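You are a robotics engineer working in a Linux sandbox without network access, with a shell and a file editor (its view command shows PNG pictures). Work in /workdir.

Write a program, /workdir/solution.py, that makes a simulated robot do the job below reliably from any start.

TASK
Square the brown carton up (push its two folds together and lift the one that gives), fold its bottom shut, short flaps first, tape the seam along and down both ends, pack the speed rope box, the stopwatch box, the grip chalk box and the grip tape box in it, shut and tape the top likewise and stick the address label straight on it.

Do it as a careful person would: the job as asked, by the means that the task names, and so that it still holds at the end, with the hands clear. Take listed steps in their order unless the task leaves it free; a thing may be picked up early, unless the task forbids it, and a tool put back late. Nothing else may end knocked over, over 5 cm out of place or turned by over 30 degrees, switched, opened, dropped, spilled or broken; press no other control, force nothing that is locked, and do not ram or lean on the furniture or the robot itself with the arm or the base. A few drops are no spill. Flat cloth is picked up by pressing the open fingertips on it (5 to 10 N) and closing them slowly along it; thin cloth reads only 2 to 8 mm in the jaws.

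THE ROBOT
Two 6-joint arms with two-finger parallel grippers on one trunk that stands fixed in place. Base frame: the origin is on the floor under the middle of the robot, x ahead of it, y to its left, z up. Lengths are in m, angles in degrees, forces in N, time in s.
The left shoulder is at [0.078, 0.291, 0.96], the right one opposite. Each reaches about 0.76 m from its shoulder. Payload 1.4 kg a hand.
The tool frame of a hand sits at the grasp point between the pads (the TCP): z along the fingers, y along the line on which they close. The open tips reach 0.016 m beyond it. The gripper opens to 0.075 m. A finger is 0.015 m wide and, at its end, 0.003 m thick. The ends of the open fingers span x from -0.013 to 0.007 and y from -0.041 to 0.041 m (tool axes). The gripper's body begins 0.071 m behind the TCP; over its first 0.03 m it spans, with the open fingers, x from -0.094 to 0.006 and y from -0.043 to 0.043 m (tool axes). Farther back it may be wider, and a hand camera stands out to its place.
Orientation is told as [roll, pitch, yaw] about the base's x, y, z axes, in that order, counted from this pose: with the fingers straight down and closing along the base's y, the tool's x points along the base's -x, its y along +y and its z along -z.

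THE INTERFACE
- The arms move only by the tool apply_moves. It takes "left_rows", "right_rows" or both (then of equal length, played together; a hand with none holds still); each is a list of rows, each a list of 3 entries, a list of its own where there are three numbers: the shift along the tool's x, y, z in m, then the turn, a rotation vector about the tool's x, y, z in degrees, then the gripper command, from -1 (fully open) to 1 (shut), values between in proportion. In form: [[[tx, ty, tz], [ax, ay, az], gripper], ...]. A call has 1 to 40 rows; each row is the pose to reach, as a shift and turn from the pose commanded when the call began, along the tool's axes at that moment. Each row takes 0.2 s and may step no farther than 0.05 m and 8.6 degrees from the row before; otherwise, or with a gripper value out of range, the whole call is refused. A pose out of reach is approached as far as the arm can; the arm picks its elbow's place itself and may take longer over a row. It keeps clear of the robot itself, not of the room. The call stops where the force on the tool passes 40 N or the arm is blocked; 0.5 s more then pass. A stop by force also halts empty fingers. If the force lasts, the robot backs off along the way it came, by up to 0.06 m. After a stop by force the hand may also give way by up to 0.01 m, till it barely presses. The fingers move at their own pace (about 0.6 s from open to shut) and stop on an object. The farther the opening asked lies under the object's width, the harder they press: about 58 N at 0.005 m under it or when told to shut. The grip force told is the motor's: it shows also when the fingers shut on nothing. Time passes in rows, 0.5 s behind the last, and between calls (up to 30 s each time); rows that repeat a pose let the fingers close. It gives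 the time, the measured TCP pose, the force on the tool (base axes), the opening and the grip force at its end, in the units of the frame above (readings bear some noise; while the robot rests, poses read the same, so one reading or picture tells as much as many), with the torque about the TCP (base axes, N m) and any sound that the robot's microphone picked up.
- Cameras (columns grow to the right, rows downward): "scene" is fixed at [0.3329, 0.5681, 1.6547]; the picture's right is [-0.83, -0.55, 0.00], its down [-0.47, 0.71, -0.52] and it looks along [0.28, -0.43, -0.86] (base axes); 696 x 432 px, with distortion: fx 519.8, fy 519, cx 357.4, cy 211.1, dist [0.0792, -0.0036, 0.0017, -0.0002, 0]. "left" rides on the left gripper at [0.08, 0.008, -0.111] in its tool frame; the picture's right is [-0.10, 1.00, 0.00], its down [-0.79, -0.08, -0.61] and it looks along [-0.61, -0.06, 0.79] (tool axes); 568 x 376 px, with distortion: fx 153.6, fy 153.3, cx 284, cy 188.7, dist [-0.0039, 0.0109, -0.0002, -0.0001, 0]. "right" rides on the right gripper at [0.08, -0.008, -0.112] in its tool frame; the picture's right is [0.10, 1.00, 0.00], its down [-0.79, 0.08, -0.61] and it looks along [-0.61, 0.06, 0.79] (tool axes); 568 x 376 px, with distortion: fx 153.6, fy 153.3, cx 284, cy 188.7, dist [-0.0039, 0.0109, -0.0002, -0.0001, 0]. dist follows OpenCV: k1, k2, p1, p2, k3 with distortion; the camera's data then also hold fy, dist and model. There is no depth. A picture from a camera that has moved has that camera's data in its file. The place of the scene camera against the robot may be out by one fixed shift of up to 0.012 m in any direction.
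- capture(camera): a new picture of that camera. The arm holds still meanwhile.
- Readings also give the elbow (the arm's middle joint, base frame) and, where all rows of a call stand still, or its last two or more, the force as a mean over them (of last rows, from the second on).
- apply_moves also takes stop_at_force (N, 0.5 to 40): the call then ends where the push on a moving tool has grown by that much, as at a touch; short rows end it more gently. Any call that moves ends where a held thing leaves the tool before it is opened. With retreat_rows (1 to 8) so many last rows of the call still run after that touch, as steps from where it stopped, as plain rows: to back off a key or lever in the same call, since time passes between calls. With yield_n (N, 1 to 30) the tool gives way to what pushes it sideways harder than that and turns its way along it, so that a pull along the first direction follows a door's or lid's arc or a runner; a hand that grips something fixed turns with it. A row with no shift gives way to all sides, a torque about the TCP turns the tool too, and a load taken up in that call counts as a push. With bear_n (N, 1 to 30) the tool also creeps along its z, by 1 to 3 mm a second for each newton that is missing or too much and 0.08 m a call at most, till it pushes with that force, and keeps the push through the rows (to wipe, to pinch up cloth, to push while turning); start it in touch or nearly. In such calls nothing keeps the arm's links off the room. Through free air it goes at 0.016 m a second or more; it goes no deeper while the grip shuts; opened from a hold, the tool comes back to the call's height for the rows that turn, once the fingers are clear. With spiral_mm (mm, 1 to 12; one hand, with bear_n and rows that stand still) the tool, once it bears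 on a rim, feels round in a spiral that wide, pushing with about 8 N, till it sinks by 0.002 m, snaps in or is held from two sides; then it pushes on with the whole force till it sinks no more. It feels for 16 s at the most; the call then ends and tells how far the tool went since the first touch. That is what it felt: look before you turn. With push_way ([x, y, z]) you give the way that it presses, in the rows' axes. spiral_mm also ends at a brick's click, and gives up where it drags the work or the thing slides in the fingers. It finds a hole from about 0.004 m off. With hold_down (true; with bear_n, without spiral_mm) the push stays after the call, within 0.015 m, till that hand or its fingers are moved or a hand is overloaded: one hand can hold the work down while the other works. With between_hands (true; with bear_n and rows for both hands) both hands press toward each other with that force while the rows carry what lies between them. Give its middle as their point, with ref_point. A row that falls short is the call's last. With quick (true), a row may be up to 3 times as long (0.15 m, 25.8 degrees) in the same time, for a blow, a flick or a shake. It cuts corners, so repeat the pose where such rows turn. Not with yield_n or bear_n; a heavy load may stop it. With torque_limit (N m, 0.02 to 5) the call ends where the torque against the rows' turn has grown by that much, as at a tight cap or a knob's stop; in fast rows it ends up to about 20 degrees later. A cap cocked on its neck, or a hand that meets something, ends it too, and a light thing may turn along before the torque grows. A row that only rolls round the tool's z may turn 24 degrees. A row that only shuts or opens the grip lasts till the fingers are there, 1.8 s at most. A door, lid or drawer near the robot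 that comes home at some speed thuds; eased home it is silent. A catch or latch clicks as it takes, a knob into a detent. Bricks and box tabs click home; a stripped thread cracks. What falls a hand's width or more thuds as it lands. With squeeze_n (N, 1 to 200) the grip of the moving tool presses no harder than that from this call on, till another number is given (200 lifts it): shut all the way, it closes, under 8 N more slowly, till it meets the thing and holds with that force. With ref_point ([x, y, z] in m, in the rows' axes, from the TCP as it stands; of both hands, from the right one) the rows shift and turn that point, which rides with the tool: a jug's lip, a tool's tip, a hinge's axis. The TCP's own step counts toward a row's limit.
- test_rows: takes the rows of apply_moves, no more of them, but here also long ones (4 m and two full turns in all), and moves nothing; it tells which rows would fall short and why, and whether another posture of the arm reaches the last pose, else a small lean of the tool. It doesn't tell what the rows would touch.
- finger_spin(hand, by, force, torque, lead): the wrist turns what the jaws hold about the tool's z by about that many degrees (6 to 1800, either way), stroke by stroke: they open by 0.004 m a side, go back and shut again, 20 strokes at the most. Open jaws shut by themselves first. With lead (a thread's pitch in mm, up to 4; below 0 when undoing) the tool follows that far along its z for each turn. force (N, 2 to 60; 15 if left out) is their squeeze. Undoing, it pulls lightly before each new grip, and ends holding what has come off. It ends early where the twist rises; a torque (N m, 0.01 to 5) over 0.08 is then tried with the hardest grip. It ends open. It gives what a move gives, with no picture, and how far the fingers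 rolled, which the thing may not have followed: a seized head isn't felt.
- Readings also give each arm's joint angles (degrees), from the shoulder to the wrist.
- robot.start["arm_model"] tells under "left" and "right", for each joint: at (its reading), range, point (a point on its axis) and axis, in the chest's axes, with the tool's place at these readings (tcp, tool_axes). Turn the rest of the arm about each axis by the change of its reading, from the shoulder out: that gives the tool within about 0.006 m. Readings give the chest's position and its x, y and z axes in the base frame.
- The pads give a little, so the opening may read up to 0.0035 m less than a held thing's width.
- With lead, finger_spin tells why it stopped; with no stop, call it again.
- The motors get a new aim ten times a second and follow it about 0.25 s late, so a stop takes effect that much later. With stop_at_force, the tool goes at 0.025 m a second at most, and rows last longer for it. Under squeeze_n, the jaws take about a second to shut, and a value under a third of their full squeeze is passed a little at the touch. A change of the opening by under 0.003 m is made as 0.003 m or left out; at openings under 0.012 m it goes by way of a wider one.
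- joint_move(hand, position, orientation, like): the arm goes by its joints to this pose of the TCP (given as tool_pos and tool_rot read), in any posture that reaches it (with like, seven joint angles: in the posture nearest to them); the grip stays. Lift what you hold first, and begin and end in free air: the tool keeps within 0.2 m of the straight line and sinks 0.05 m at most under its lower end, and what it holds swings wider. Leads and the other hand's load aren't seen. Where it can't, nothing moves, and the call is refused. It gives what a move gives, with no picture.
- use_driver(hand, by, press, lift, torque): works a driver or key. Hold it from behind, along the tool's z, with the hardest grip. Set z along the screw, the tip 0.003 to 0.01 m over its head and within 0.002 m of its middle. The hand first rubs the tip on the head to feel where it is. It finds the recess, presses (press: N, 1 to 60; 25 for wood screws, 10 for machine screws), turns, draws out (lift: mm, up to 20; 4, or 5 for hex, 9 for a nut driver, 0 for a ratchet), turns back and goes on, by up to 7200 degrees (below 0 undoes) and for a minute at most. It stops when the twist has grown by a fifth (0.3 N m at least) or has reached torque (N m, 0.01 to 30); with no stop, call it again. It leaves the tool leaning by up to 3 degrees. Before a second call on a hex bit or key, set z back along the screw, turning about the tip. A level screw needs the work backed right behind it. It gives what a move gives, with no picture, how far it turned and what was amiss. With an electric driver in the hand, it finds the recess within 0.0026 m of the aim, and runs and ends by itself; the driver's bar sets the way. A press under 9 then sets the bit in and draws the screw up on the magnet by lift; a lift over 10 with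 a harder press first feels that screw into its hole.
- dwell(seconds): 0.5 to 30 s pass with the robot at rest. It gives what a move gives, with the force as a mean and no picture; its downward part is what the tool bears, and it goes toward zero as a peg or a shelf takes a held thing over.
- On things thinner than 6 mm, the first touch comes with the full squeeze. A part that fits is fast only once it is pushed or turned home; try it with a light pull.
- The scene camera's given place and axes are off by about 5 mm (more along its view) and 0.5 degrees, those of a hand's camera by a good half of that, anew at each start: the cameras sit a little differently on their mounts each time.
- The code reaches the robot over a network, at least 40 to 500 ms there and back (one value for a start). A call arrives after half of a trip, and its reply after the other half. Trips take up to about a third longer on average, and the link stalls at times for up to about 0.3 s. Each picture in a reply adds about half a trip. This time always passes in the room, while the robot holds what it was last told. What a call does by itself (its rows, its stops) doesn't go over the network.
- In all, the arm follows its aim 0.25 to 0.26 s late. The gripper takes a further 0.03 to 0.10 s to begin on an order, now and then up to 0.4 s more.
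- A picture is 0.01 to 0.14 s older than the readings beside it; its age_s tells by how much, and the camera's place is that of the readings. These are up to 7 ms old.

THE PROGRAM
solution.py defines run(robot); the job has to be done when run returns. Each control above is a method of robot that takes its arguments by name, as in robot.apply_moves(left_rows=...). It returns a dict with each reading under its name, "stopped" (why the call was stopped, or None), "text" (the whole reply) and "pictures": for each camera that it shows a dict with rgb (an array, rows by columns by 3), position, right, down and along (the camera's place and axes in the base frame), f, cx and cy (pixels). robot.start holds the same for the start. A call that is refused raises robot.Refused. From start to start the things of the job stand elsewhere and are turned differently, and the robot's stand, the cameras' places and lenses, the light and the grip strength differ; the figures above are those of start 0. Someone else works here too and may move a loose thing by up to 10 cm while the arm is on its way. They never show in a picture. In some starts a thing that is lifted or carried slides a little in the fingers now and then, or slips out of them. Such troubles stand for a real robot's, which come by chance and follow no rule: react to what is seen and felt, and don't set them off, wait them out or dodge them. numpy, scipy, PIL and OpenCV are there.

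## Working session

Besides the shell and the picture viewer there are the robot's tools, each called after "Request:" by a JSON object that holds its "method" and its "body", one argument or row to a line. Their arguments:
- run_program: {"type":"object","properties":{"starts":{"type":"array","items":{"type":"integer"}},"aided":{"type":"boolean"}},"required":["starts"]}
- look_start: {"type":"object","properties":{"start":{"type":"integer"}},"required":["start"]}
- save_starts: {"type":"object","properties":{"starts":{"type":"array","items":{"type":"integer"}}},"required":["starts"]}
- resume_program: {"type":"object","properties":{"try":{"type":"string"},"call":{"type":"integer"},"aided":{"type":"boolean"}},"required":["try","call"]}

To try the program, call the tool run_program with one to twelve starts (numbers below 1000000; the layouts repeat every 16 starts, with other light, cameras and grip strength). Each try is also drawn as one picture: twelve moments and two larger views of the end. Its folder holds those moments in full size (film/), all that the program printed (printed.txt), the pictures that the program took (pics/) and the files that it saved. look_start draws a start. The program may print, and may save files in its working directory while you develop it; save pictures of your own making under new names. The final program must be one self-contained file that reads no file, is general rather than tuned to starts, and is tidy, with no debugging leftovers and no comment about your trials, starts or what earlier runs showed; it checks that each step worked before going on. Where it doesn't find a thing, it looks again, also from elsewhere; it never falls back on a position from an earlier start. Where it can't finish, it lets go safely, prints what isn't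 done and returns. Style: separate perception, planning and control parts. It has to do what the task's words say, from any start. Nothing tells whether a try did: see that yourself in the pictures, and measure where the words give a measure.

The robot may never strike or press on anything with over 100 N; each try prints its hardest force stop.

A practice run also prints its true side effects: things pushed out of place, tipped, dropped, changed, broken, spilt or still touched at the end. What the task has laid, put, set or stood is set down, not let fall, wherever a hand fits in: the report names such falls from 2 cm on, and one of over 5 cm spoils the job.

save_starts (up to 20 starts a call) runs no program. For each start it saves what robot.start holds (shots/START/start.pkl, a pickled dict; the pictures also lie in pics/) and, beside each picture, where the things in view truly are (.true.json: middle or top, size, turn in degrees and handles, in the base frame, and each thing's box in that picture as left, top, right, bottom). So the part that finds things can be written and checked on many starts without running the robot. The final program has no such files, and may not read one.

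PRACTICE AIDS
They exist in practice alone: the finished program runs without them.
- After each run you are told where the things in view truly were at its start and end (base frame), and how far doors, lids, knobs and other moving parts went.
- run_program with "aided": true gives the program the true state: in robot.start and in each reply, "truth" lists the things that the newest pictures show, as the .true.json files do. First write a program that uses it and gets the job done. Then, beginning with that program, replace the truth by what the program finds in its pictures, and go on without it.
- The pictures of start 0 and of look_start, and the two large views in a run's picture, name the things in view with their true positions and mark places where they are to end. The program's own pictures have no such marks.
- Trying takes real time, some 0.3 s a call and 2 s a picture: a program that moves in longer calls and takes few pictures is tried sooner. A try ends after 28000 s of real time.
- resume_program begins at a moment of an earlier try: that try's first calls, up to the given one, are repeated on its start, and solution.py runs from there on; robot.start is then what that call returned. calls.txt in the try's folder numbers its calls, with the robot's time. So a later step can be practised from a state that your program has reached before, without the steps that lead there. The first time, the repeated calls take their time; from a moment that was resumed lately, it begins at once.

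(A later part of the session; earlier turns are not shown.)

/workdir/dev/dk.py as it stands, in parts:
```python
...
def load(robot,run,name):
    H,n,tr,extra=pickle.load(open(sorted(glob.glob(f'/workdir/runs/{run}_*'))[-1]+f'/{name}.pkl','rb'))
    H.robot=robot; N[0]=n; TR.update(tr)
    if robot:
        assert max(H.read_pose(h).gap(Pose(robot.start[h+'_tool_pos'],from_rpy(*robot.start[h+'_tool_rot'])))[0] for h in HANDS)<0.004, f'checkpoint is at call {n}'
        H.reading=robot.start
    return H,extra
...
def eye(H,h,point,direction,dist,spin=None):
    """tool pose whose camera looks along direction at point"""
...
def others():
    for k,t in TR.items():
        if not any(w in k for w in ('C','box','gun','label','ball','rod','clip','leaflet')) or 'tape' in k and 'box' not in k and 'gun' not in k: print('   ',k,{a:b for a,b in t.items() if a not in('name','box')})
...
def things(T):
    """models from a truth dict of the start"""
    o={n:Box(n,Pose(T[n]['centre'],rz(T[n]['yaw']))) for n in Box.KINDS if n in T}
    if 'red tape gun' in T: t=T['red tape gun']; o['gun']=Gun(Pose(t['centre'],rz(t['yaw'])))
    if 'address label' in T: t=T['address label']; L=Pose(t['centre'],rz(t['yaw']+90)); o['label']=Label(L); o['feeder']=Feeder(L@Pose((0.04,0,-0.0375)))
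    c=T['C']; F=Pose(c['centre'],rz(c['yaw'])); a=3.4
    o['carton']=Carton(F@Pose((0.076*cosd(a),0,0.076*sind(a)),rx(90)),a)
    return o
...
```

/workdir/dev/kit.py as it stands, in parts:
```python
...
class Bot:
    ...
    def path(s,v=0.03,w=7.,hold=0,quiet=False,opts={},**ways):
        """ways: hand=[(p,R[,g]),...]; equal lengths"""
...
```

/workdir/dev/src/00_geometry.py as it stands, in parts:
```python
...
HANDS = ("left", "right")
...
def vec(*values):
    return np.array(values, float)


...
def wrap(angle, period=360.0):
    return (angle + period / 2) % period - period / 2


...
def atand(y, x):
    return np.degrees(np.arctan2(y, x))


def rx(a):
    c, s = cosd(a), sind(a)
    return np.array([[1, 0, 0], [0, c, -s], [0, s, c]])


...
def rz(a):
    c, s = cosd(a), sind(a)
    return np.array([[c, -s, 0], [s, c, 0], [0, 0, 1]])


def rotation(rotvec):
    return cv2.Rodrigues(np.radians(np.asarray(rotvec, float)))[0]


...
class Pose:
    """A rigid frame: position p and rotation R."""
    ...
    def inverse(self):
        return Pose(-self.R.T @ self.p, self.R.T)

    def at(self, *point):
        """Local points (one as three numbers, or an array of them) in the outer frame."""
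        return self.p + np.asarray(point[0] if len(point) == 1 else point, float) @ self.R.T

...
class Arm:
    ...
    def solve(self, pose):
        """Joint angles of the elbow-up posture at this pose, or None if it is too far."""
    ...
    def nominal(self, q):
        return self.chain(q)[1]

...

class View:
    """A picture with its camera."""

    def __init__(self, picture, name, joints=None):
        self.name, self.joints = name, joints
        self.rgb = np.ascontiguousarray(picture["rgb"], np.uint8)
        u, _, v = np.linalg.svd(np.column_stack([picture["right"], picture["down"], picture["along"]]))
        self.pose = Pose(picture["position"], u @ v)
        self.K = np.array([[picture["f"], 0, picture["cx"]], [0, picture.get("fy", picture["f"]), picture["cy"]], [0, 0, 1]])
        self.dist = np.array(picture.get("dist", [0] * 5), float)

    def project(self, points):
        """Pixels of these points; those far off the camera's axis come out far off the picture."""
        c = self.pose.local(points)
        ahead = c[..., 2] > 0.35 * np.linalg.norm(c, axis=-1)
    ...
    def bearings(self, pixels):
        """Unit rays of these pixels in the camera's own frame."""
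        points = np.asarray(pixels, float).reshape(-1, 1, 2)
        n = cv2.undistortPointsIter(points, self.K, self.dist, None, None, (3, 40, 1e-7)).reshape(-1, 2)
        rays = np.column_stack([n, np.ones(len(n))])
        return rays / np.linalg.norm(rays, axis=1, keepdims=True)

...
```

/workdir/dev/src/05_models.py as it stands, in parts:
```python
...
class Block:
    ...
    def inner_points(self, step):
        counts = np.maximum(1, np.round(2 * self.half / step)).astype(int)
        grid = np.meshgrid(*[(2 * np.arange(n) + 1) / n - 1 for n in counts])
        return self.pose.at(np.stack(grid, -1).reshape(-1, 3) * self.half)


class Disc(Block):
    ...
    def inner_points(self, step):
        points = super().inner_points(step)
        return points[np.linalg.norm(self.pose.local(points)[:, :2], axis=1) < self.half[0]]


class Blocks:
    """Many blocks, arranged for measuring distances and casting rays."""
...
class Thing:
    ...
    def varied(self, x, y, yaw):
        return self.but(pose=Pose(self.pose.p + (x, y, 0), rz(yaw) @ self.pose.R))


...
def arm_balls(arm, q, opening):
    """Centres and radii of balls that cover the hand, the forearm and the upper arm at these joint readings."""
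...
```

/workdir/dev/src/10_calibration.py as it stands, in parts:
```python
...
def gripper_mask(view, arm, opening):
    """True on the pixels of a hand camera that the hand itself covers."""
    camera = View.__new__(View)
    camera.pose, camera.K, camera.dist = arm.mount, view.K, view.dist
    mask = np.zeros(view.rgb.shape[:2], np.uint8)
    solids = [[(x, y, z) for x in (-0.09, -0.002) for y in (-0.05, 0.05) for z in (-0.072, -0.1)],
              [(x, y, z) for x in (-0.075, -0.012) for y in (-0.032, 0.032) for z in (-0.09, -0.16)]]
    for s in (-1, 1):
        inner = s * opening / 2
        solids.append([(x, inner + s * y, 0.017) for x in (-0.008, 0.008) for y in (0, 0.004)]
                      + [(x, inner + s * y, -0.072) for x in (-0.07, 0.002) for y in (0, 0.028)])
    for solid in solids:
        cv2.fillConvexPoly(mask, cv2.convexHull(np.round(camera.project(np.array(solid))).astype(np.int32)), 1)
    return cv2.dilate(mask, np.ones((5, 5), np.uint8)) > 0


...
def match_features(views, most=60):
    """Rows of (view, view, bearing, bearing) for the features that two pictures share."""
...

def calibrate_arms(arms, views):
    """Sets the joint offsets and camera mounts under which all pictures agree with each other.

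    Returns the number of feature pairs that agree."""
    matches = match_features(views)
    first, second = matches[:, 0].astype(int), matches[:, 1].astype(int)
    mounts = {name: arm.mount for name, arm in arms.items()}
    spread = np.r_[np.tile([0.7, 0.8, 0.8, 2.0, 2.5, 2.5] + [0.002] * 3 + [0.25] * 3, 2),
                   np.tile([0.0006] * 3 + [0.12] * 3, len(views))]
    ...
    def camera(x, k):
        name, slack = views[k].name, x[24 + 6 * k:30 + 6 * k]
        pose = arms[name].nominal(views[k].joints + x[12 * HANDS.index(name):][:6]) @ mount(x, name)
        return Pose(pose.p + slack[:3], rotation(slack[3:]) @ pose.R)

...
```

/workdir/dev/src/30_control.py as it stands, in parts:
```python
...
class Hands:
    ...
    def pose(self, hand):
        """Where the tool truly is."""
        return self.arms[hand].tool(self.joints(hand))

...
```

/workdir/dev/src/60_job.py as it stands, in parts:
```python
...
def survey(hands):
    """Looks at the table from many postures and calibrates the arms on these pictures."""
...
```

View /workdir/v/a.png

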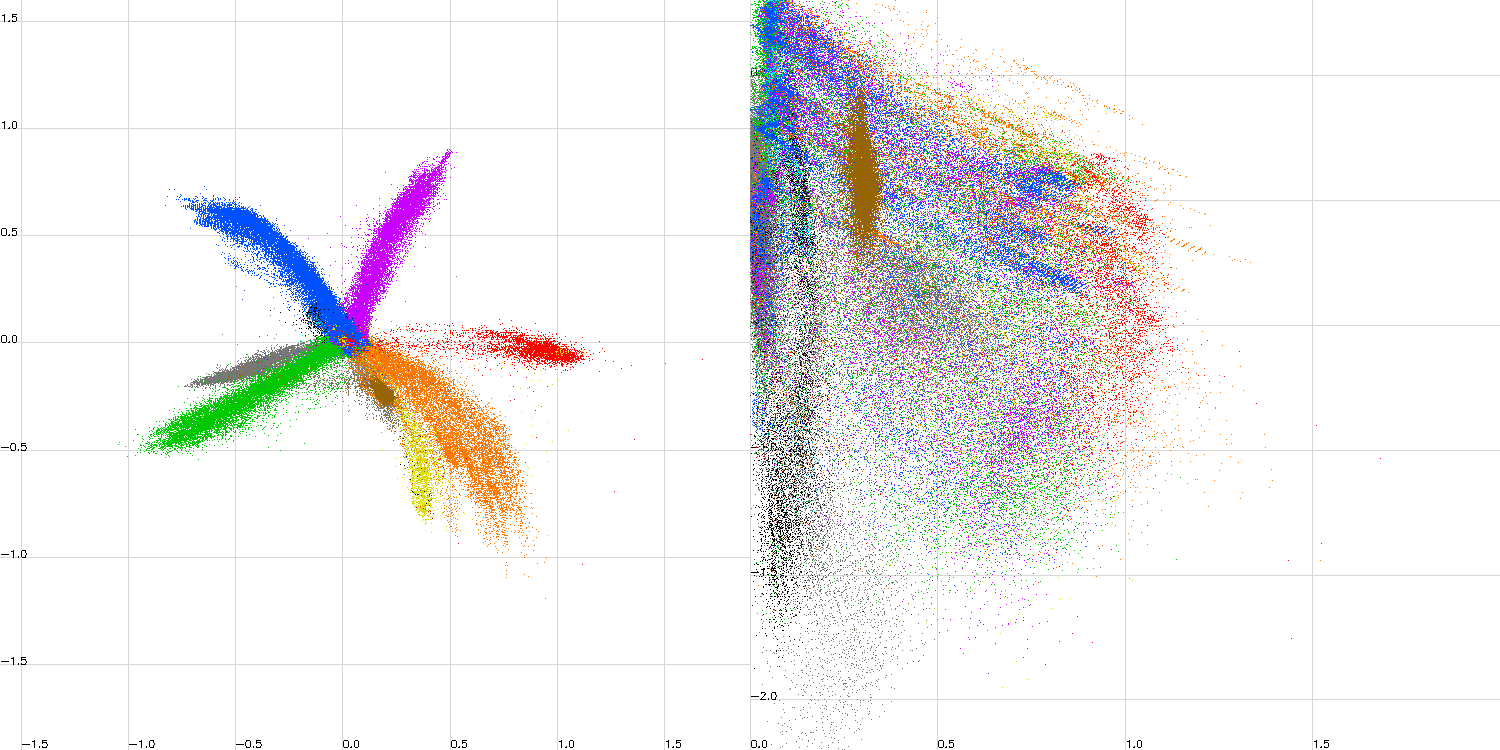

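```bash
cd /workdir; cat > dev/src/08_seeing.py <<'E'


# =====================================================================================
# Perception: colours, edges, and fitting a model to pictures
# =====================================================================================

# Hue and its tolerance, then the ranges of saturation and brightness, all relative to the colour of the table.
COLOURS = {"card": (-51, 17, (0.17, 0.44), (-1.15, 9)), "tape": (-58, 12, (0.47, 9), (-1.6, 9)),
           "orange": (-40, 15, (0.45, 9), (-1.6, 9)), "red": (-2, 14, (0.35, 9), (-1.8, 9)),
           "purple": (63, 17, (0.3, 9), (-2.2, 9)), "blue": (130, 18, (0.35, 9), (-2.2, 9)),
           "green": (211, 9, (0.35, 9), (-2.2, 9)), "mat": (195, 8, (0.2, 0.85), (-2, 9)),
           "white": (0, 400, (-1, 0.15), (0.12, 9)), "dark": (0, 400, (-1, 0.3), (-9, -0.7))}
PRINTED = [colour for colour, _ in Box.KINDS.values()]


def within(values, low, high, blur):
    return np.clip(0.5 + np.minimum(values - low, high - values) / blur, 0, 1)


def tints(rgb):
    """Red and blue against green, and brightness, on a logarithmic scale."""
    r, g, b = np.moveaxis(np.log(np.asarray(rgb, np.float32) + 8), -1, 0)
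    return np.stack([r - g, b - g, (r + g + b) / 3], -1)


def sample(image, pixels, outside=0.0):
    flat = np.ascontiguousarray(pixels.reshape(len(pixels), -1, 2), np.float32)
    values = cv2.remap(image, flat, None, cv2.INTER_LINEAR, borderValue=(outside,) * 4)
    return values.reshape(pixels.shape[:-1] + image.shape[2:])


class View(Camera):
    """A picture with its camera, and with what the robot itself covers in it."""

    STEP = 4

    def __init__(self, picture, name):
        super().__init__(picture)
        self.name, self.rgb = name, np.ascontiguousarray(picture["rgb"], np.uint8)
        self.hidden = np.zeros(self.rgb.shape[:2], bool)
        self.joints, self.robot_depth, self.neutral, self.cache = None, None, vec(-0.08, -0.02, 4.9), {}

    def coarse_rays(self):
        rows, columns = self.hidden.shape
        pixels = np.stack(np.meshgrid(np.arange(0, columns, self.STEP), np.arange(0, rows, self.STEP)), -1)
        return self.bearings(pixels).reshape(*pixels.shape[:2], 3) @ self.pose.R.T

    def mark_robot(self, centres, radii):
        rays, centres = self.coarse_rays(), centres - self.pose.p
        along = rays @ centres.T
        covered = (along > 0) & ((centres ** 2).sum(1) - along ** 2 < radii ** 2)
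        depth = np.minimum(np.where(covered, along - radii, 9).min(-1),
                           Blocks([TRUNK]).hits(self.pose.p, rays.reshape(-1, 3)).reshape(rays.shape[:2]))
        depth = cv2.resize(cv2.erode(depth.astype(np.float32), np.ones((3, 3), np.uint8)), self.hidden.shape[::-1])
        self.robot_depth = np.where(self.hidden, np.float32(0), depth)

    def shows(self, points, pixels=None):
        """Which of these points lie in the picture and are not behind the robot."""
        pixels = self.project(points) if pixels is None else pixels
        return sample(self.robot_depth, pixels) > np.linalg.norm(points - self.pose.p, axis=-1)

    def table_tints(self):
        rays = self.coarse_rays()
        points = self.pose.p + rays * ((TABLE - self.pose.p[2]) / np.minimum(rays[..., 2:], -1e-3))
        found = tints(self.rgb[::self.STEP, ::self.STEP])
        pale = np.hypot(found[..., 0] + 0.08, found[..., 1] + 0.02) < 0.16
        return found[pale & (abs(points[..., :2] - (0.54, -0.05)) < (0.14, 0.55)).all(-1) & self.shows(points)]

    def balance(self, neutral):
        """Takes over the camera's colour of the table, at the brightness that the table has in this picture."""
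        table = self.table_tints()
        self.neutral, self.cache = np.r_[neutral[:2], np.median(table[:, 2]) if len(table) > 150 else neutral[2]], {}

    def tint(self):
        if "tint" not in self.cache:
            self.cache["tint"] = tints(cv2.GaussianBlur(self.rgb, (0, 0), 0.6)) - self.neutral.astype(np.float32)
        return self.cache["tint"]

    def likeness(self, material):
        """From 0 to 1, how much each pixel looks like this material."""
        if material not in self.cache:
            red, blue, brightness = np.moveaxis(self.tint(), -1, 0)
            hue, tolerance, saturations, brightnesses = COLOURS[material]
            self.cache[material] = (within(wrap(atand(blue, red) - hue), -tolerance, tolerance, 8)
                                    * within(np.hypot(red, blue), *saturations, 0.08)
                                    * within(brightness, *brightnesses, 0.25)).astype(np.float32)
        return self.cache[material]


def all_lines(blocks):
    return np.vstack([block.lines() for block in blocks])


class Edges:
    """Short pieces of a model's edges in one view, each with the picture's edges that lie across its normal."""

    PEAKS = 4

    def __init__(self, view, blocks, others, reach):
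        self.view, lines = view, all_lines(blocks)
        counts = np.linalg.norm(lines[:, 1] - lines[:, 0], axis=1) * view.K[0, 0] / np.linalg.norm(lines.mean(1) - view.pose.p, axis=1)
        counts = np.where(counts < 2.5, 0, np.ceil(np.minimum(counts, 150) / 11)).astype(int)
        self.line = np.repeat(np.arange(len(lines)), counts)
        self.share = np.concatenate([(np.arange(n) + 0.5) / n for n in counts])
        self.points = self.on(lines)
        along = (lines[self.line, 1] - lines[self.line, 0]) / counts[self.line, None] * 0.3
        self.pixels = view.project(self.points)
        self.tangent = view.project(self.points + along) - self.pixels
        length = np.linalg.norm(self.tangent, axis=1) + 1e-9
        self.normal = self.tangent[:, ::-1] * (-1, 1) / length[:, None]
        self.offsets, self.weights = np.zeros((2, len(self.line), self.PEAKS))
        self.gradient = np.zeros((len(self.line), 3))
        self.keep((length > 0.7) & (length < 20))
        if len(self.line):
            self.keep(view.shows(self.points[:, None], self.pixels[:, None] + vec(-3, 0, 3)[:, None] * self.normal[:, None]).all(1))
        sides = self.visible_sides(blocks, others) if len(self.line) else None
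        if len(self.line):
            self.gradient = np.stack([((view.project(self.points + 1e-4 * axis) - self.pixels) * self.normal).sum(1) / 1e-4
                                      for axis in np.eye(3)], 1)
            self.measure(sides, reach)

    def on(self, lines):
        return lines[self.line, 0] + self.share[:, None] * (lines[self.line, 1] - lines[self.line, 0])

    def keep(self, which):
        for name in ("line", "share", "points", "pixels", "tangent", "normal", "offsets", "weights", "gradient"):
            setattr(self, name, getattr(self, name)[which])

    def visible_sides(self, blocks, others):
        """Drops hidden pieces and seams within a plane; returns the materials on the two sides of the others."""
        view, scene = self.view, Blocks(blocks + others)
        rays = self.points - view.pose.p
        distance = np.linalg.norm(rays, axis=1)
        seen = scene.hits(view.pose.p, rays / distance[:, None]).min(0) > distance - 0.002
        self.keep(seen)
        if not seen.any():
            return None
        materials, normals, spots = [], [], []
        for side in (-0.8, 0.8):
            rays = view.bearings(self.pixels + side * self.normal) @ view.pose.R.T
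            hits = scene.hits(view.pose.p, rays)
            block, depth = hits.argmin(0), hits.min(0)
            spots.append(view.pose.p + rays * np.minimum(depth, 9)[:, None])
            local = np.einsum("nj,njk->nk", spots[-1] - scene.p[block, 0], scene.R[block])
            normals.append(scene.R[block, :, (abs(local) - scene.half[block, 0]).argmax(1)])
            materials.append(np.array([blocks[k].material if k < len(blocks) and d < 9 else "" for k, d in zip(block, depth)]))
        flush = (abs((normals[0] * normals[1]).sum(1)) > 0.97) & (abs(((spots[0] - spots[1]) * normals[0]).sum(1)) < 0.003)
        real = (materials[0] != materials[1]) | (~flush & (materials[0] != ""))
        self.keep(real)
        return materials[0][real], materials[1][real]

    def measure(self, sides, reach):
        """Finds the strongest edges across each piece, weighted by how well the colours beside them fit."""
        half = int(np.clip(reach * np.median(np.linalg.norm(self.gradient, axis=1)), 3, 25)) + 3
        steps = np.arange(-half, half + 0.1, 0.5)
        grid = (self.pixels[:, None, None] + steps[:, None, None] * self.normal[:, None, None]
                + vec(-1.2, -0.4, 0.4, 1.2)[:, None] * self.tangent[:, None, None])
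        profile = sample(self.view.tint(), grid).mean(2)
        slope = np.linalg.norm(profile[:, 2:] - profile[:, :-2], axis=-1)[:, 4:-4]
        middle, before, after = slope[:, 1:-1], slope[:, :-2], slope[:, 2:]
        weights = np.where((middle > before) & (middle >= after), middle ** 2 / (middle ** 2 + 0.04 ** 2), 0)
        offsets = steps[6:-6] + 0.25 * np.clip((after - before) / (2 * middle - before - after + 1e-9), -1, 1)
        clear = self.view.shows(self.points[:, None, None], grid).all(2)
        weights *= clear[:, :-12] & clear[:, 12:]
        for material in set(np.concatenate(sides)) - {""}:
            likeness = sample(self.view.likeness(material), grid).mean(2)
            beside = [(likeness[:, k:k - 14] + likeness[:, k + 2:k - 12 or None]) / 2 for k in (0, 10)]
            beside = [(likeness[:, :-12] + likeness[:, 2:-10]) / 2, (likeness[:, 10:-2] + likeness[:, 12:]) / 2]
            least = 0.4 if material in PRINTED else 0.15
            for own, other, like in zip(sides, sides[::-1], beside):
                weights[own == material] *= least + (1 - least) * like[own == material]
                weights[(own != material) & (other == material)] *= 1 - 0.85 * like[(own != material) & (other == material)]
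        best = np.argsort(-weights, axis=1)[:, :self.PEAKS]
        self.offsets, self.weights = np.take_along_axis(offsets, best, 1), np.take_along_axis(weights, best, 1)


def match_edges(shifts, offsets, weights, blur):
    """For pieces shifted along their normals: how well each is matched, and the offset that draws it."""
    nearness = weights * np.exp(-0.5 * ((shifts[..., None] - offsets) / blur) ** 2)
    matched = nearness.sum(-1)
    return matched, (nearness * offsets).sum(-1) / (matched + 1e-9)


def fit(vary, spread, views, others=(), reach=0.012, rounds=2):
    """The thing vary(x) that best fits the edges in the views, for x about as large as `spread`.

    It carries `support` (the share of its edges that were found), `score` and the uncertainty of x (`doubt`)."""
    x, spread, rng = np.zeros(len(spread)), np.asarray(spread, float), np.random.default_rng(0)
    for turn in range(rounds):
        blocks = vary(*x).blocks()
        edges = [Edges(view, blocks, list(others), reach / (1 + turn)) for view in views]
        lines = all_lines(blocks)
        motions = [(all_lines(vary(*(x + 0.01 * step)).blocks()) - lines) * 100 for step in np.diag(spread)]
        J = np.vstack([np.stack([(e.gradient * e.on(motion)).sum(1) for motion in motions], 1) for e in edges])
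        offsets, weights = np.vstack([e.offsets for e in edges]), np.vstack([e.weights for e in edges])
        tries = rng.normal(size=(1 if turn else 16, len(x))) * (0 if turn else 0.7)
        tries[0] = 0
        for blur in (1.2, 1.0, 0.8, 0.8, 0.8) if turn else (3, 2.4, 2, 1.6, 1.3, 1.0, 1.0, 0.8, 0.8):
            matched, drawn = match_edges(tries @ J.T, offsets, weights, blur)
            weight = matched / (matched + 0.15) / blur ** 2 / 3
            normal = np.einsum("sm,mi,mj->sij", weight, J, J, optimize=True) + np.eye(len(x))
            tries = np.linalg.solve(normal, ((weight * drawn) @ J - x / spread)[..., None])[..., 0]
        scores = np.log(1 + matched / 0.15).sum(1) / 3 - 0.5 * ((tries + x / spread) ** 2).sum(1)
        best = scores.argmax()
        x = x + spread * tries[best]
    return vary(*x).but(support=np.minimum(matched[best], 1).sum() / (len(J) + 5), score=scores[best], pieces=len(J),
                        doubt=spread * np.sqrt(np.diag(np.linalg.inv(normal[best]))))


def search(thing, views, radius, turns, others=(), count=3):
    """The places within a radius and among these turns at which the thing's colours best fill its shape."""
    cell, layer = 0.005, 0.025
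    parts = [(b.material, b.inner_points(0.012) - thing.pose.p * (1, 1, 0)) for b in thing.blocks()]
    reach = int(max(np.linalg.norm(points[:, :2], axis=1).max() for _, points in parts) / cell) + 2
    side = np.arange(-int(radius / cell) - reach, int(radius / cell) + reach + 1) * cell
    plane = np.stack(np.meshgrid(side, side, [0], indexing="ij"), -1)[:, :, 0] + thing.pose.p * (1, 1, 0)
    slices = {}
    for material, points in parts:
        for level in set(np.round(points[:, 2] / layer)):
            slices.setdefault((material, level), []).append(points[np.round(points[:, 2] / layer) == level])
    scores = np.zeros((len(turns), len(side) - 2 * reach, len(side) - 2 * reach))
    for (material, _), points in slices.items():
        points = np.vstack(points)
        level, votes, seen = plane + Z * points[:, 2].mean(), 0, 0
        for view in views:
            pixels = view.project(level)
            shows = view.shows(level, pixels)
            votes, seen = votes + shows * sample(view.likeness(material), pixels), seen + shows
        votes = (votes / (seen + 0.3) + 0.03 * (seen == 0)).astype(np.float32)
        for k, turn in enumerate(turns):
            cells = np.round((points @ rz(turn).T)[:, :2] / cell).astype(int) + reach
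            stamp = np.zeros((2 * reach + 1, 2 * reach + 1), np.float32)
            np.add.at(stamp, tuple(cells.T), 1)
            scores[k] += cv2.matchTemplate(votes, stamp, cv2.TM_CCORR)
    scores /= sum(len(points) for _, points in parts)
    found = []
    for _ in range(count):
        k, i, j = np.unravel_index(scores.argmax(), scores.shape)
        found.append(thing.varied(side[i + reach], side[j + reach], turns[k]).but(filled=scores[k, i, j]))
        scores[abs(np.array(turns) - turns[k]) < 16, max(i - 3, 0):i + 4, max(j - 3, 0):j + 4] = 0
    return found
E
python3 - <<'E'
import re
p='/workdir/dev/src/00_geometry.py'; s=open(p).read()
s=s.replace('''class View:
    """A picture with its camera."""

    def __init__(self, picture, name, joints=None):
        self.name, self.joints = name, joints
        self.rgb = np.ascontiguousarray(picture["rgb"], np.uint8)
''','''class Camera:
    """The pose and the lens with which a picture was taken."""

    def __init__(self, picture):
''')
open(p,'w').write(s)
p='/workdir/dev/src/08_seeing.py'; s=open(p).read()
s=s.replace("            beside = [(likeness[:, k:k - 14] + likeness[:, k + 2:k - 12 or None]) / 2 for k in (0, 10)]\n","")
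open(p,'w').write(s)
p='/workdir/dev/src/10_calibration.py'; s=open(p).read()
s=s.replace('''    camera = View.__new__(View)
    camera.pose, camera.K, camera.dist = arm.mount, view.K, view.dist
''','''    camera = copy.copy(view)
    camera.pose = arm.mount
''')
open(p,'w').write(s)
E
cat > dev/sv.py <<'E'
import sys; sys.path.insert(0,'/workdir/dev')
from dk import *
def raw(k):
    V,arms,T=pickle.load(open(f'/workdir/runs/{"078" if k<8 else "079"}_start{k}/survey.pkl','rb')); V=V[:24]
    for i,v in enumerate(V):
        v.cache={}; o=V[i^1]; own=arm_balls(arms[v.name],v.joints,0.075); oth=arm_balls(arms[o.name],o.joints,0.075)
        v.mark_robot(np.vstack([own[0][-11:],oth[0]]),np.r_[own[1][-11:],oth[1]])
    for h in HANDS:
        n=np.median(np.vstack([v.table_tints() for v in V if v.name==h]),0)
        for v in V:
            if v.name==h: v.balance(n)
    return V,arms,T
def calibrated(k,redo=False):
    f=f'/tmp/sv{k}.pkl'
    if redo or not os.path.exists(f):
        V,arms,T=raw(k); t=time.time(); n=calibrate_arms(arms,V)
        pickle.dump((V,arms,T),open(f,'wb'))
    return pickle.load(open(f,'rb'))
def err(a,b,per=360): return f"{(a.pose.p[0]-b.pose.p[0])*1e3:3.0f},{(a.pose.p[1]-b.pose.p[1])*1e3:3.0f},{wrap(a.pose.yaw-b.pose.yaw,per):4.1f}"
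E
cat > dev/b4.py <<'E'
from sv import *
for k in range(16):
    V,arms,T=calibrated(k,len(sys.argv)>1); o=things(T); t0=time.time(); s=f'{k:2}'
    G={n:Box(n,Pose((0.52,0.05,0.72+Box.KINDS[n][1][2]/2))) for n in Box.KINDS}; G['gun']=Gun(Pose((0.5,-0.4,0.749))); G['carton']=o['carton'].but(pose=Pose((0.45,-0.1,o['carton'].pose.p[2]),rx(90)))
    for n,g in G.items():
        per=180 if 'box' in n else 360
        c=search(g,V,0.42 if 'box' in n else 0.25,np.arange(0,per,6),count=2); f=max((fit(x.varied,(0.008,0.008,5),V) for x in c),key=lambda f:f.score)
        s+=f' |{err(f,o[n],per)} f{f.filled*100:.0f} s{f.support*100:.0f}'
    print(s,round(time.time()-t0))
E
python3 dev/b4.py redo
```

```text
 0 |  5, -9,-0.4 f46 s41 |  2, -9,-1.1 f59 s35 |  6, -6,-0.7 f86 s51 |  4, -6,-0.5 f55 s45 |  2, -1,-0.1 f35 s26 | -2,  1,-1.7 f95 s32 3
 1 | 10, -7,-1.3 f66 s51 |  9, -9,-0.6 f52 s47 |  6,-15,-2.0 f59 s45 |  8, -7,-0.8 f61 s52 | -5,-22,-1.7 f43 s39 | -3,-13,-1.5 f96 s40 3
 2 |  0, -5,-0.3 f64 s36 | -3, -5,-0.2 f61 s38 | -1, -7, 0.5 f69 s44 | -1, -6, 0.6 f48 s40 | -2, -5, 1.6 f43 s34 | -1, -2,-0.6 f96 s48 3
 3 |  6,  2,-0.4 f40 s37 |  6, -4,-14.6 f43 s24 |  7,  2,-0.3 f79 s49 |  5,  2,-0.3 f53 s33 | 10,  2, 1.0 f47 s28 | 10,  2, 0.4 f96 s38 3
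 4 |373,-305,66.0 f45 s16 | -7, -3,-64.2 f46 s20 |  3, -7, 0.8 f58 s29 |  7,  1, 1.0 f44 s47 |  8,  4, 1.6 f48 s38 |  7,  4, 0.1 f95 s54 3
 5 | 13, -7,-1.0 f50 s41 | 10, -8,-1.6 f56 s49 | 13,-10, 0.1 f68 s51 | 11, -7,-0.5 f59 s42 | -3, -4, 0.4 f42 s35 |  7, -3,-1.2 f95 s46 3
 6 |  9, -1,-0.8 f40 s53 |  8, -0,-0.1 f67 s51 |  8, -1, 0.0 f69 s59 |  8, -0,-0.3 f52 s59 |  7,  0, 2.2 f52 s39 |  7, -1,-0.6 f94 s55 3
 7 |  5, -1,-1.2 f68 s51 |  4, -3,-0.6 f50 s46 |  7,-25,-23.5 f54 s17 | -1, -6,-5.4 f58 s35 |-15, -6, 0.8 f38 s34 | -4, -4,-1.2 f95 s51 3
 8 |-24,  8, 0.6 f66 s38 | -5,-18,-4.1 f54 s17 |-19,  1,-12.6 f70 s27 |-23,  6,-1.9 f71 s33 | -3,  8, 2.2 f41 s29 |-15,  7, 2.6 f96 s37 3
 9 | -8, -2, 0.4 f65 s50 | -7, -2, 0.2 f60 s50 |-13, -2, 8.2 f59 s36 | -7, -2, 0.7 f51 s47 | -2,  3, 2.2 f51 s44 | -5,  1,-0.0 f95 s48 3
10 |460,-279,-76.1 f30 s12 | -1,  5, 1.5 f43 s35 | -0,  6,-0.6 f58 s33 |-34, -8,-84.8 f24 s12 | 10, 11, 2.9 f44 s32 |  7,  7, 1.2 f95 s47 3
11 |335,-295,-70.0 f35 s12 | -5, -9,12.2 f55 s29 |-24, -8,-66.4 f46 s14 |  1,-31,-17.3 f31 s11 | -6, -4, 0.5 f49 s31 | -2, -6,-0.9 f96 s51 3
12 | 10, -2,-0.4 f45 s40 | -1,-17,-39.6 f56 s22 | -8,-11,-1.6 f44 s41 |  6, -2,-0.4 f44 s43 |-14,-14, 0.9 f47 s35 | -7, -6,-1.7 f95 s50 3
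13 |  5,-13,-2.0 f51 s32 |  3,-15,-1.9 f45 s43 |  1,-16,-1.5 f67 s57 | 13, -1,-0.6 f53 s24 |-15,-15, 0.1 f53 s33 | -5,-13,-2.0 f95 s43 3
14 |  5,  1,-5.1 f53 s29 | -4, -6, 1.6 f53 s29 | -9,-19,-4.3 f55 s22 | -9,  0, 9.6 f39 s25 | -2, -4, 0.2 f35 s33 | -5,  1,-0.5 f95 s46 3
15 |  5,-16,-0.8 f63 s28 |  1,-15,-1.0 f51 s31 |  1,-30,-26.0 f67 s27 | -5,-28,-0.5 f60 s27 | -7, -8, 2.9 f41 s31 | -4, -7,-1.3 f96 s49 3
```

```bash
cd /workdir; python3 - <<'E'
p='/workdir/dev/src/10_calibration.py'; s=open(p).read()
s=s[:s.index('def calibrate_arms')]+'''class Calibration:
    """The joint offsets and camera mounts under which all pictures agree with each other and with the things' shapes."""

    ARM_SPREAD = [0.7, 0.8, 0.8, 2.0, 2.5, 2.5] + [0.002] * 3 + [0.25] * 3
    VIEW_SPREAD = [0.0006] * 3 + [0.12] * 3
    THING_SPREAD = (0.03, 0.03, 6.0)

    def __init__(self, arms, views):
        self.arms, self.views, self.matches = arms, views, match_features(views)
        self.mounts = {name: arm.mount for name, arm in arms.items()}
        self.own = len(self.ARM_SPREAD)
        self.spread = np.r_[self.ARM_SPREAD * 2, self.VIEW_SPREAD * len(views)]
        self.x = np.zeros(len(self.spread))
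        for scale in np.r_[np.geomspace(0.06, 0.003, 12), [0.003] * 3]:
            normal, gradient = self.feature_equations(self.camera_motions(), scale)
            self.advance(np.linalg.solve(normal, gradient))

    def unknowns(self, k):
        first = self.own * HANDS.index(self.views[k].name)
        return np.r_[first:first + self.own, 2 * self.own + 6 * k + np.arange(6)]

    def camera(self, k, own):
        view = self.views[k]
        mount = Pose(self.mounts[view.name].p + own[6:9], rotation(own[9:12]) @ self.mounts[view.name].R)
        pose = self.arms[view.name].nominal(view.joints + own[:6]) @ mount
        return Pose(pose.p + own[-6:-3], rotation(own[-3:]) @ pose.R), mount

    def advance(self, step):
        self.x += step
        for k, view in enumerate(self.views):
            own = (self.x * self.spread)[self.unknowns(k)]
            view.pose, self.arms[view.name].mount = self.camera(k, own)
            self.arms[view.name].offsets = own[:6]

    def camera_motions(self):
        """How each camera shifts and turns with each unknown."""
        motions = np.zeros((len(self.views), 6, len(self.x)))
        for k, view in enumerate(self.views):
            unknowns = self.unknowns(k)
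            own, here = (self.x * self.spread)[unknowns], self.camera(k, (self.x * self.spread)[unknowns])[0]
            for n, step in zip(unknowns, np.diag(0.01 * self.spread[unknowns])):
                moved = self.camera(k, own + step)[0]
                motions[k, :, n] = 100 * np.r_[moved.p - here.p, cv2.Rodrigues(moved.R @ here.R.T)[0][:, 0]]
        return motions

    def feature_equations(self, motions, scale):
        """Normal equations that make the rays of matched features meet and keep the unknowns small."""
        first, second = self.matches[:, :2].astype(int).T
        p, R = np.array([view.pose.p for view in self.views]), np.array([view.pose.R for view in self.views])
        a = np.einsum("nij,nj->ni", R[first], self.matches[:, 2:5])
        b = np.einsum("nij,nj->ni", R[second], self.matches[:, 5:8])
        base = p[second] - p[first]
        normal, at_a, at_b = np.cross(a, b), np.cross(b, base), np.cross(base, a)
        size = np.sqrt((at_a ** 2).sum(1) + (at_b ** 2).sum(1))
        error = (normal * base).sum(1) / size
        along = normal - base * ((normal * base).sum(1) / (base ** 2).sum(1))[:, None]
        J = np.zeros((len(error), len(self.views), 6))
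        J[np.arange(len(error)), first] = np.hstack([-along, np.cross(a, at_a)]) / size[:, None]
        J[np.arange(len(error)), second] = np.hstack([along, np.cross(b, at_b)]) / size[:, None]
        J = J.reshape(len(error), -1) @ motions.reshape(-1, len(self.x))
        weight = 1 / (1 + (error / scale) ** 2) ** 2 / (2 * scale) ** 2
        return J.T @ (J * weight[:, None]) + np.eye(len(self.x)), -J.T @ (weight * error) - self.x

    def refine(self, things, reach, blur):
        """Adjusts the arms and the things together, by the things' edges. Returns the things."""
        motions, size = self.camera_motions(), len(self.x)
        rows, edges = [], []
        for n, thing in enumerate(things):
            blocks, others = thing.blocks(), [b for other in things if other is not thing for b in other.blocks()]
            shifts = [(all_lines(thing.varied(*step).blocks()) - all_lines(blocks)) * 100 for step in np.diag(self.THING_SPREAD) / 100]
            for view, motion in zip(self.views, motions):
                e = Edges(view, blocks, others, reach)
                J = np.zeros((len(e.line), size + 3 * len(things)))
                J[:, :size] = -np.hstack([e.gradient, np.cross(e.points - view.pose.p, e.gradient)]) @ motion
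                J[:, size + 3 * n:size + 3 * n + 3] = np.stack([(e.gradient * e.on(shift)).sum(1) for shift in shifts], 1)
                rows.append(J), edges.append(e)
        J, offsets, weights = np.vstack(rows), np.vstack([e.offsets for e in edges]), np.vstack([e.weights for e in edges])
        normal, gradient, step = np.eye(J.shape[1]), np.zeros(J.shape[1]), np.zeros(J.shape[1])
        normal[:size, :size], gradient[:size] = self.feature_equations(motions, 0.002 * blur + 0.001)
        for width in np.geomspace(blur, max(0.8, blur / 3), 8):
            matched, drawn = match_edges(J @ step, offsets, weights, width)
            weight = matched / (matched + 0.15) / width ** 2 / 3
            step = np.linalg.solve(normal + J.T @ (J * weight[:, None]), gradient + J.T @ (weight * drawn))
        self.advance(step[:size])
        self.support = np.minimum(matched, 1).mean()
        return [thing.varied(*change) for thing, change in zip(things, step[size:].reshape(-1, 3) * self.THING_SPREAD)]
'''
open(p,'w').write(s)
p='/workdir/dev/src/08_seeing.py'; s=open(p).read()
s=s.replace('''        depth = np.minimum(np.where(covered, along - radii, 9).min(-1),
                           Blocks([TRUNK]).hits(self.pose.p, rays.reshape(-1, 3)).reshape(rays.shape[:2]))
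        depth = cv2.resize(cv2.erode(depth.astype(np.float32), np.ones((3, 3), np.uint8)), self.hidden.shape[::-1])
        self.robot_depth = np.where(self.hidden, np.float32(0), depth)

    def shows(self, points, pixels=None):
        """Which of these points lie in the picture and are not behind the robot."""
        pixels = self.project(points) if pixels is None else pixels
        return sample(self.robot_depth, pixels) > np.linalg.norm(points - self.pose.p, axis=-1)
''','''        self.clear_to = np.where(self.hidden, np.float32(0), self.in_full(np.where(covered, along - radii, 9).min(-1)))
        self.clear_to = self.behind([TRUNK]).clear_to

    def in_full(self, depth):
        return cv2.resize(cv2.erode(depth.astype(np.float32), np.ones((3, 3), np.uint8)), self.hidden.shape[::-1],
                          interpolation=cv2.INTER_NEAREST)

    def behind(self, blocks):
        """This view with what these blocks cover taken as unseen."""
        rays, view = self.coarse_rays(), copy.copy(self)
        depth = Blocks(blocks).hits(self.pose.p, rays.reshape(-1, 3)).min(0, initial=9).reshape(rays.shape[:2])
        view.clear_to = np.minimum(self.clear_to, self.in_full(depth))
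        return view

    def shows(self, points, pixels=None):
        """Which of these points lie in the picture and are not covered."""
        pixels = self.project(points) if pixels is None else pixels
        return sample(self.clear_to, pixels) > np.linalg.norm(points - self.pose.p, axis=-1)
''').replace("self.joints, self.robot_depth,","self.joints, self.clear_to,")
s=s.replace('''        rows, columns = self.hidden.shape
        pixels = np.stack(np.meshgrid(np.arange(0, columns, self.STEP), np.arange(0, rows, self.STEP)), -1)
        return self.bearings(pixels).reshape(*pixels.shape[:2], 3) @ self.pose.R.T
''','''        if "rays" not in self.cache:
            rows, columns = self.hidden.shape
            pixels = np.stack(np.meshgrid(np.arange(2, columns, self.STEP), np.arange(2, rows, self.STEP)), -1)
            self.cache["rays"] = self.bearings(pixels).reshape(*pixels.shape[:2], 3)
        return self.cache["rays"] @ self.pose.R.T
''').replace("self.rgb[::self.STEP, ::self.STEP]","self.rgb[2::self.STEP, 2::self.STEP]")
s=s.replace("def search(thing, views, radius, turns, others=(), count=3):","def search(thing, views, radius, turns, count=3):").replace("0.03 * (seen == 0)","0.1 * (seen == 0)")
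open(p,'w').write(s)
E
cat > dev/b5.py <<'E'
from sv import *
for k in eval(sys.argv[1]):
    V,arms,T=raw(k); o=things(T); t0=time.time(); s=f'{k:2}'; cal=Calibration(arms,V)
    def find(g,rad,turns,known,n=2):
        B=[b for t in known for b in t.blocks()]
        return max((fit(x.varied,(0.008,0.008,5),V,B) for x in search(g,[v.behind(B) for v in V],rad,turns,n)),key=lambda f:f.score)
    c=find(o['carton'].but(pose=Pose((0.45,-0.1,o['carton'].pose.p[2]),rx(90))),0.25,np.arange(0,360,6),[])
    m=find(Mat(Pose((0.45,-0.1,0.721))),0.2,np.arange(-12,13,4),[c],1)
    g=find(Gun(Pose((0.5,-0.4,0.749))),0.25,np.arange(0,360,6),[c])
    W=[c,m,g]
    for r,b in ((0.025,7),(0.015,3),(0.008,1.5)): W=cal.refine(W,r,b)
    for n in Box.KINDS: W.append(find(Box(n,Pose((0.52,0.05,0.72+Box.KINDS[n][1][2]/2))),0.42,np.arange(0,180,6),W))
    for r,b in ((0.015,3),(0.008,1.5),(0.006,1)): W=cal.refine(W,r,b)
    for n,f in zip(['carton','mat','gun',*Box.KINDS],W): s+=f' |{err(f,o[n],180 if "box" in n else 360)}' if n!='mat' else f' |m {f.pose.p[:2].round(3)} {f.pose.yaw:.1f}'
    print(s,round(cal.support,2),round(time.time()-t0),flush=True)
    for v in V: v.cache={}
    pickle.dump((V,arms,T,W,cal),open(f'/tmp/sw{k}.pkl','wb'))
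E
export OMP_NUM_THREADS=1 OPENBLAS_NUM_THREADS=1; python3 dev/b5.py 'range(8)' > /tmp/o1 & python3 dev/b5.py 'range(8,16)' >/tmp/o2; wait; cat /tmp/o1 /tmp/o2
```

```text
 0 | -4, -6,-1.7 |m [ 0.531 -0.078] -1.3 | -5, -8, 0.3 |  4,-11,-1.0 |  0,-13,-2.3 |  6, -7,-1.3 |  2, -7,-1.1 0.6 10
 1 | -3,-12,-1.7 |m [ 0.435 -0.182] -1.1 | -5,-18,-1.4 |  8,-10,-1.6 |  5,-12,-1.4 |  1,-17,-0.9 |  5,-10,-1.2 0.57 9
 2 | -1,  1, 0.3 |m [ 0.434 -0.12 ] 0.4 |  2, -1, 1.3 | -3,  1, 0.3 | -3,  2, 0.4 | -1,  2, 0.5 | -2,  1, 0.6 0.54 11
 3 |  4,  1, 0.3 |m [ 0.489 -0.069] -0.1 |  3, -0, 0.2 |  5,  1,-0.0 |  4,  1,-0.7 |  5,  1,-0.2 |  5,  1, 0.1 0.51 10
 4 |  9,  5, 0.4 |m [ 0.544 -0.167] 0.2 | 12,  2, 0.9 |378,-306,65.2 | -2,  7,64.5 |  8,  3,-0.8 |  9,  3, 0.5 0.53 9
 5 |  7, -3,-1.2 |m [ 0.391 -0.074] -1.0 | -1, -5, 0.3 | 13, -4,-1.0 | 11, -6,-1.0 | 13, -7,-0.4 | 11, -4,-0.5 0.57 10
 6 |  6, -0,-0.8 |m [ 0.391 -0.071] -0.2 |  6,  1, 1.7 |  9, -1,-0.9 |  8,  0,-0.3 |  8, -2,-0.3 |  7, -1,-0.5 0.63 9
 7 | -3, -6,-1.5 |m [ 0.381 -0.077] -1.3 |-13, -9,-0.0 |  6, -3,-1.7 |  5, -7,-1.7 |  6,-12,-1.7 |  2,-13,-1.7 0.6 9
 8 |-15, 14, 2.0 |m [ 0.374 -0.01 ] 2.0 | -0, 16, 3.5 |-24, 13, 1.5 |-22, -7,89.8 |-20, 16, 1.7 |-27,  9, 0.6 0.51 10
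 9 | -2,  4, 0.3 |m [ 0.382 -0.066] 0.5 |  0,  5, 2.1 | -8,  5, 0.9 | -6,  4, 0.7 | -5,  6, 0.7 | -7,  3, 0.5 0.57 10
10 |  9, 11, 1.7 |m [ 0.488 -0.109] 1.2 | 21, 14, 2.1 |466,-270,-73.3 | -1, 13, 1.7 |  3, 15, 0.5 | -6, 14, 1.3 0.5 10
11 | -0,-10,-1.2 |m [ 0.482 -0.081] -1.4 |-11,-11,-1.2 |325,-297,-56.5 |  4,-18,-8.2 | -2,-17,-2.0 | -3,-41,-3.4 0.5 10
12 | -6,-11,-2.5 |m [ 0.428 -0.232] -1.5 |-18,-17, 0.7 |  8,-11,-1.6 |  4,-15,-1.7 |-33,-38,-47.2 |  3, -9,-1.9 0.54 9
13 | -7,-15,-2.4 |m [ 0.379 -0.035] -1.8 |-19,-17,-0.7 |  7,-14,-2.5 |  4,-17,-2.1 |  2,-19,-2.0 | 14, -2,-2.1 0.56 9
14 | -2, -6,-1.0 |m [ 0.535 -0.128] -1.2 | -1,-11,-0.7 |  7, -5,-0.7 |  6, -9,-1.4 |-11,-12,26.9 |  8,-10,-0.6 0.56 9
15 | -2, -9,-1.4 |m [ 0.486 -0.13 ] -0.9 | -6,-12, 1.6 |  7, -9,-0.3 |  6,-10,-0.5 |  8,-17,-12.2 |  6, -9,-0.8 0.53 9
```

```bash
cd /workdir; cat > dev/b6.py <<'E'
from sv import *
def moved(W,a,b):
    # rigid map taking pose a to pose b
    M=Pose(b.p*(1,1,0),rz(b.yaw))@Pose(a.p*(1,1,0),rz(a.yaw)).inverse(); return M
for k in eval(sys.argv[1]):
    V,arms,T,W,cal=pickle.load(open(f'/tmp/sw{k}.pkl','rb')); o=things(T)
    print(k,'free ',[a.offsets.round(1).tolist() for a in arms.values()],'cost',round((cal.x[:24]**2).sum()),round((cal.x[24:]**2).sum()),round(cal.support,3))
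    for h in HANDS:
        U=[v for v in V if v.name==h]; print('   ',h,[err(f,w,360)+f' {f.support:.2f}' for w in W[:3] for f in [fit(w.varied,(0.008,0.008,3),U,[b for t in W if t is not w for b in t.blocks()])]])
    M=moved(W,W[0].pose,o['carton'].pose); mat=W[1].but(pose=M@W[1].pose)
    G=[o['carton'],mat,o['gun']]+[o[n] for n in Box.KINDS]
    cal.THING_SPREAD=(1e-5,1e-5,1e-3); 
    for r,b in ((0.04,10),(0.025,5),(0.015,3),(0.008,1.5),(0.006,1)): cal.refine(G[:1]+G[2:],r,b)
    print('  truth',[a.offsets.round(1).tolist() for a in arms.values()],'cost',round((cal.x[:24]**2).sum()),round((cal.x[24:]**2).sum()),round(cal.support,3),(cal.x*cal.spread)[[6,7,8,18,19,20]]*1e3,flush=True)
E
export OMP_NUM_THREADS=1 OPENBLAS_NUM_THREADS=1; python3 dev/b6.py '(1,7,8)' > /tmp/o1 & python3 dev/b6.py '(10,13,15)' >/tmp/o2; wait; cat /tmp/o1 /tmp/o2
```

```text
1 free  [[1.6, 0.4, -0.6, -2.3, -0.0, 1.1], [0.2, 1.1, -0.4, 0.7, 4.0, -2.3]] cost 22 36 0.567
    left ['  2, -2,-0.1 0.47', ' -2,  0,-0.3 0.74', '  0, -0, 0.0 0.00']
    right [' -0,  0, 0.1 0.58', '  0, -0,-0.1 0.65', ' -0, -0,-0.0 0.43']
  truth [[0.2, -0.1, 0.7, -2.4, 0.1, 0.9], [1.8, 1.4, -0.6, 0.1, 3.9, -2.2]] cost 39 89 0.518 [-0.619  -0.3582 -4.0405 -5.4009 -0.2549  1.4976]
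7 free  [[2.0, -0.1, 0.2, -2.1, 1.4, -2.1], [-1.5, 0.4, 0.6, 0.6, -0.8, -1.7]] cost 21 48 0.595
    left ['  1, -1, 0.3 0.58', ' -1,  1,-0.2 0.72', ' -0,  0,-0.0 0.00']
    right [' -0,  0, 0.0 0.60', '  0, -0,-0.0 0.73', '  0,  0, 0.0 0.35']
  truth [[0.8, -0.4, 0.9, -2.0, 1.2, -1.9], [-0.3, 1.0, -0.0, 0.1, -0.7, -1.7]] cost 19 102 0.547 [ 2.58   -1.2988 -3.4905  0.6816  0.856   0.1467]
8 free  [[-1.9, 0.1, 1.0, 4.0, -0.1, -0.7], [1.6, -0.0, 0.4, -0.8, -1.4, -2.4]] cost 27 42 0.508
    left ['  0,  0, 0.1 0.49', ' -1, -1,-0.1 0.61', ' -0,  0,-0.3 0.18']
    right [' -0, -0,-0.0 0.55', '  0,  0,-0.1 0.79', '  0, -0,-0.1 0.30']
  truth [[0.5, 0.3, -0.9, 3.0, 0.6, 0.2], [-0.2, 0.0, 0.8, -1.5, -1.4, -2.2]] cost 28 70 0.399 [-0.7571 -0.0224  4.3594  0.6522 -0.9939 -0.7532]
10 free  [[-1.5, -0.0, 0.3, 0.0, 0.5, 2.4], [0.9, 0.4, -0.2, -3.5, -0.7, 4.1]] cost 23 53 0.497
    left ['  1, -0,-0.0 0.53', ' -0, -0,-0.0 0.67', ' -0, -0, 0.0 0.00']
    right [' -0,  0, 0.1 0.60', '  0,  0,-0.0 0.51', ' -0,  0, 0.0 0.39']
  truth [[-0.1, 0.0, 0.1, -0.4, 0.5, 2.6], [-0.7, -0.5, 1.3, -3.4, -1.0, 3.8]] cost 26 95 0.432 [-0.7537  3.2062 -2.1449  3.6956 -1.7971 -2.2423]
13 free  [[0.8, 0.2, 0.1, -1.6, -3.1, 3.7], [-2.0, 0.5, 0.6, 2.2, 0.3, -0.8]] cost 29 46 0.558
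    left ['  1, -0, 0.3 0.60', ' -0, -0, 0.1 0.71', ' -1,  0, 0.0 0.06']
    right [' -0,  0, 0.1 0.59', '  0,  0,-0.1 0.67', '  0,  0, 0.0 0.43']
  truth [[-1.3, -0.2, 0.7, -1.4, -2.9, 3.4], [0.1, 1.6, -0.3, 0.9, 0.1, -0.3]] cost 33 181 0.487 [ 3.366   1.6729 -1.457   1.21    3.5425 -6.8827]
15 free  [[-0.6, 0.3, -0.2, -2.1, -4.1, 2.3], [-1.1, 0.2, 0.3, -0.6, 0.0, -2.8]] cost 18 48 0.526
    left ['  5, -3, 1.2 0.42', '  1,  1, 0.5 0.62', ' -0,  1,-0.0 0.01']
    right [' -0,  0, 0.0 0.63', ' -0, -1,-0.0 0.60', '  0,  0, 0.0 0.34']
  truth [[-1.6, -0.1, 0.9, -2.1, -3.8, 1.8], [0.1, 0.8, -0.1, -0.9, -0.0, -2.9]] cost 34 108 0.502 [-0.6196  1.9225 -4.0191 -2.9775 -0.061   0.3329]
```

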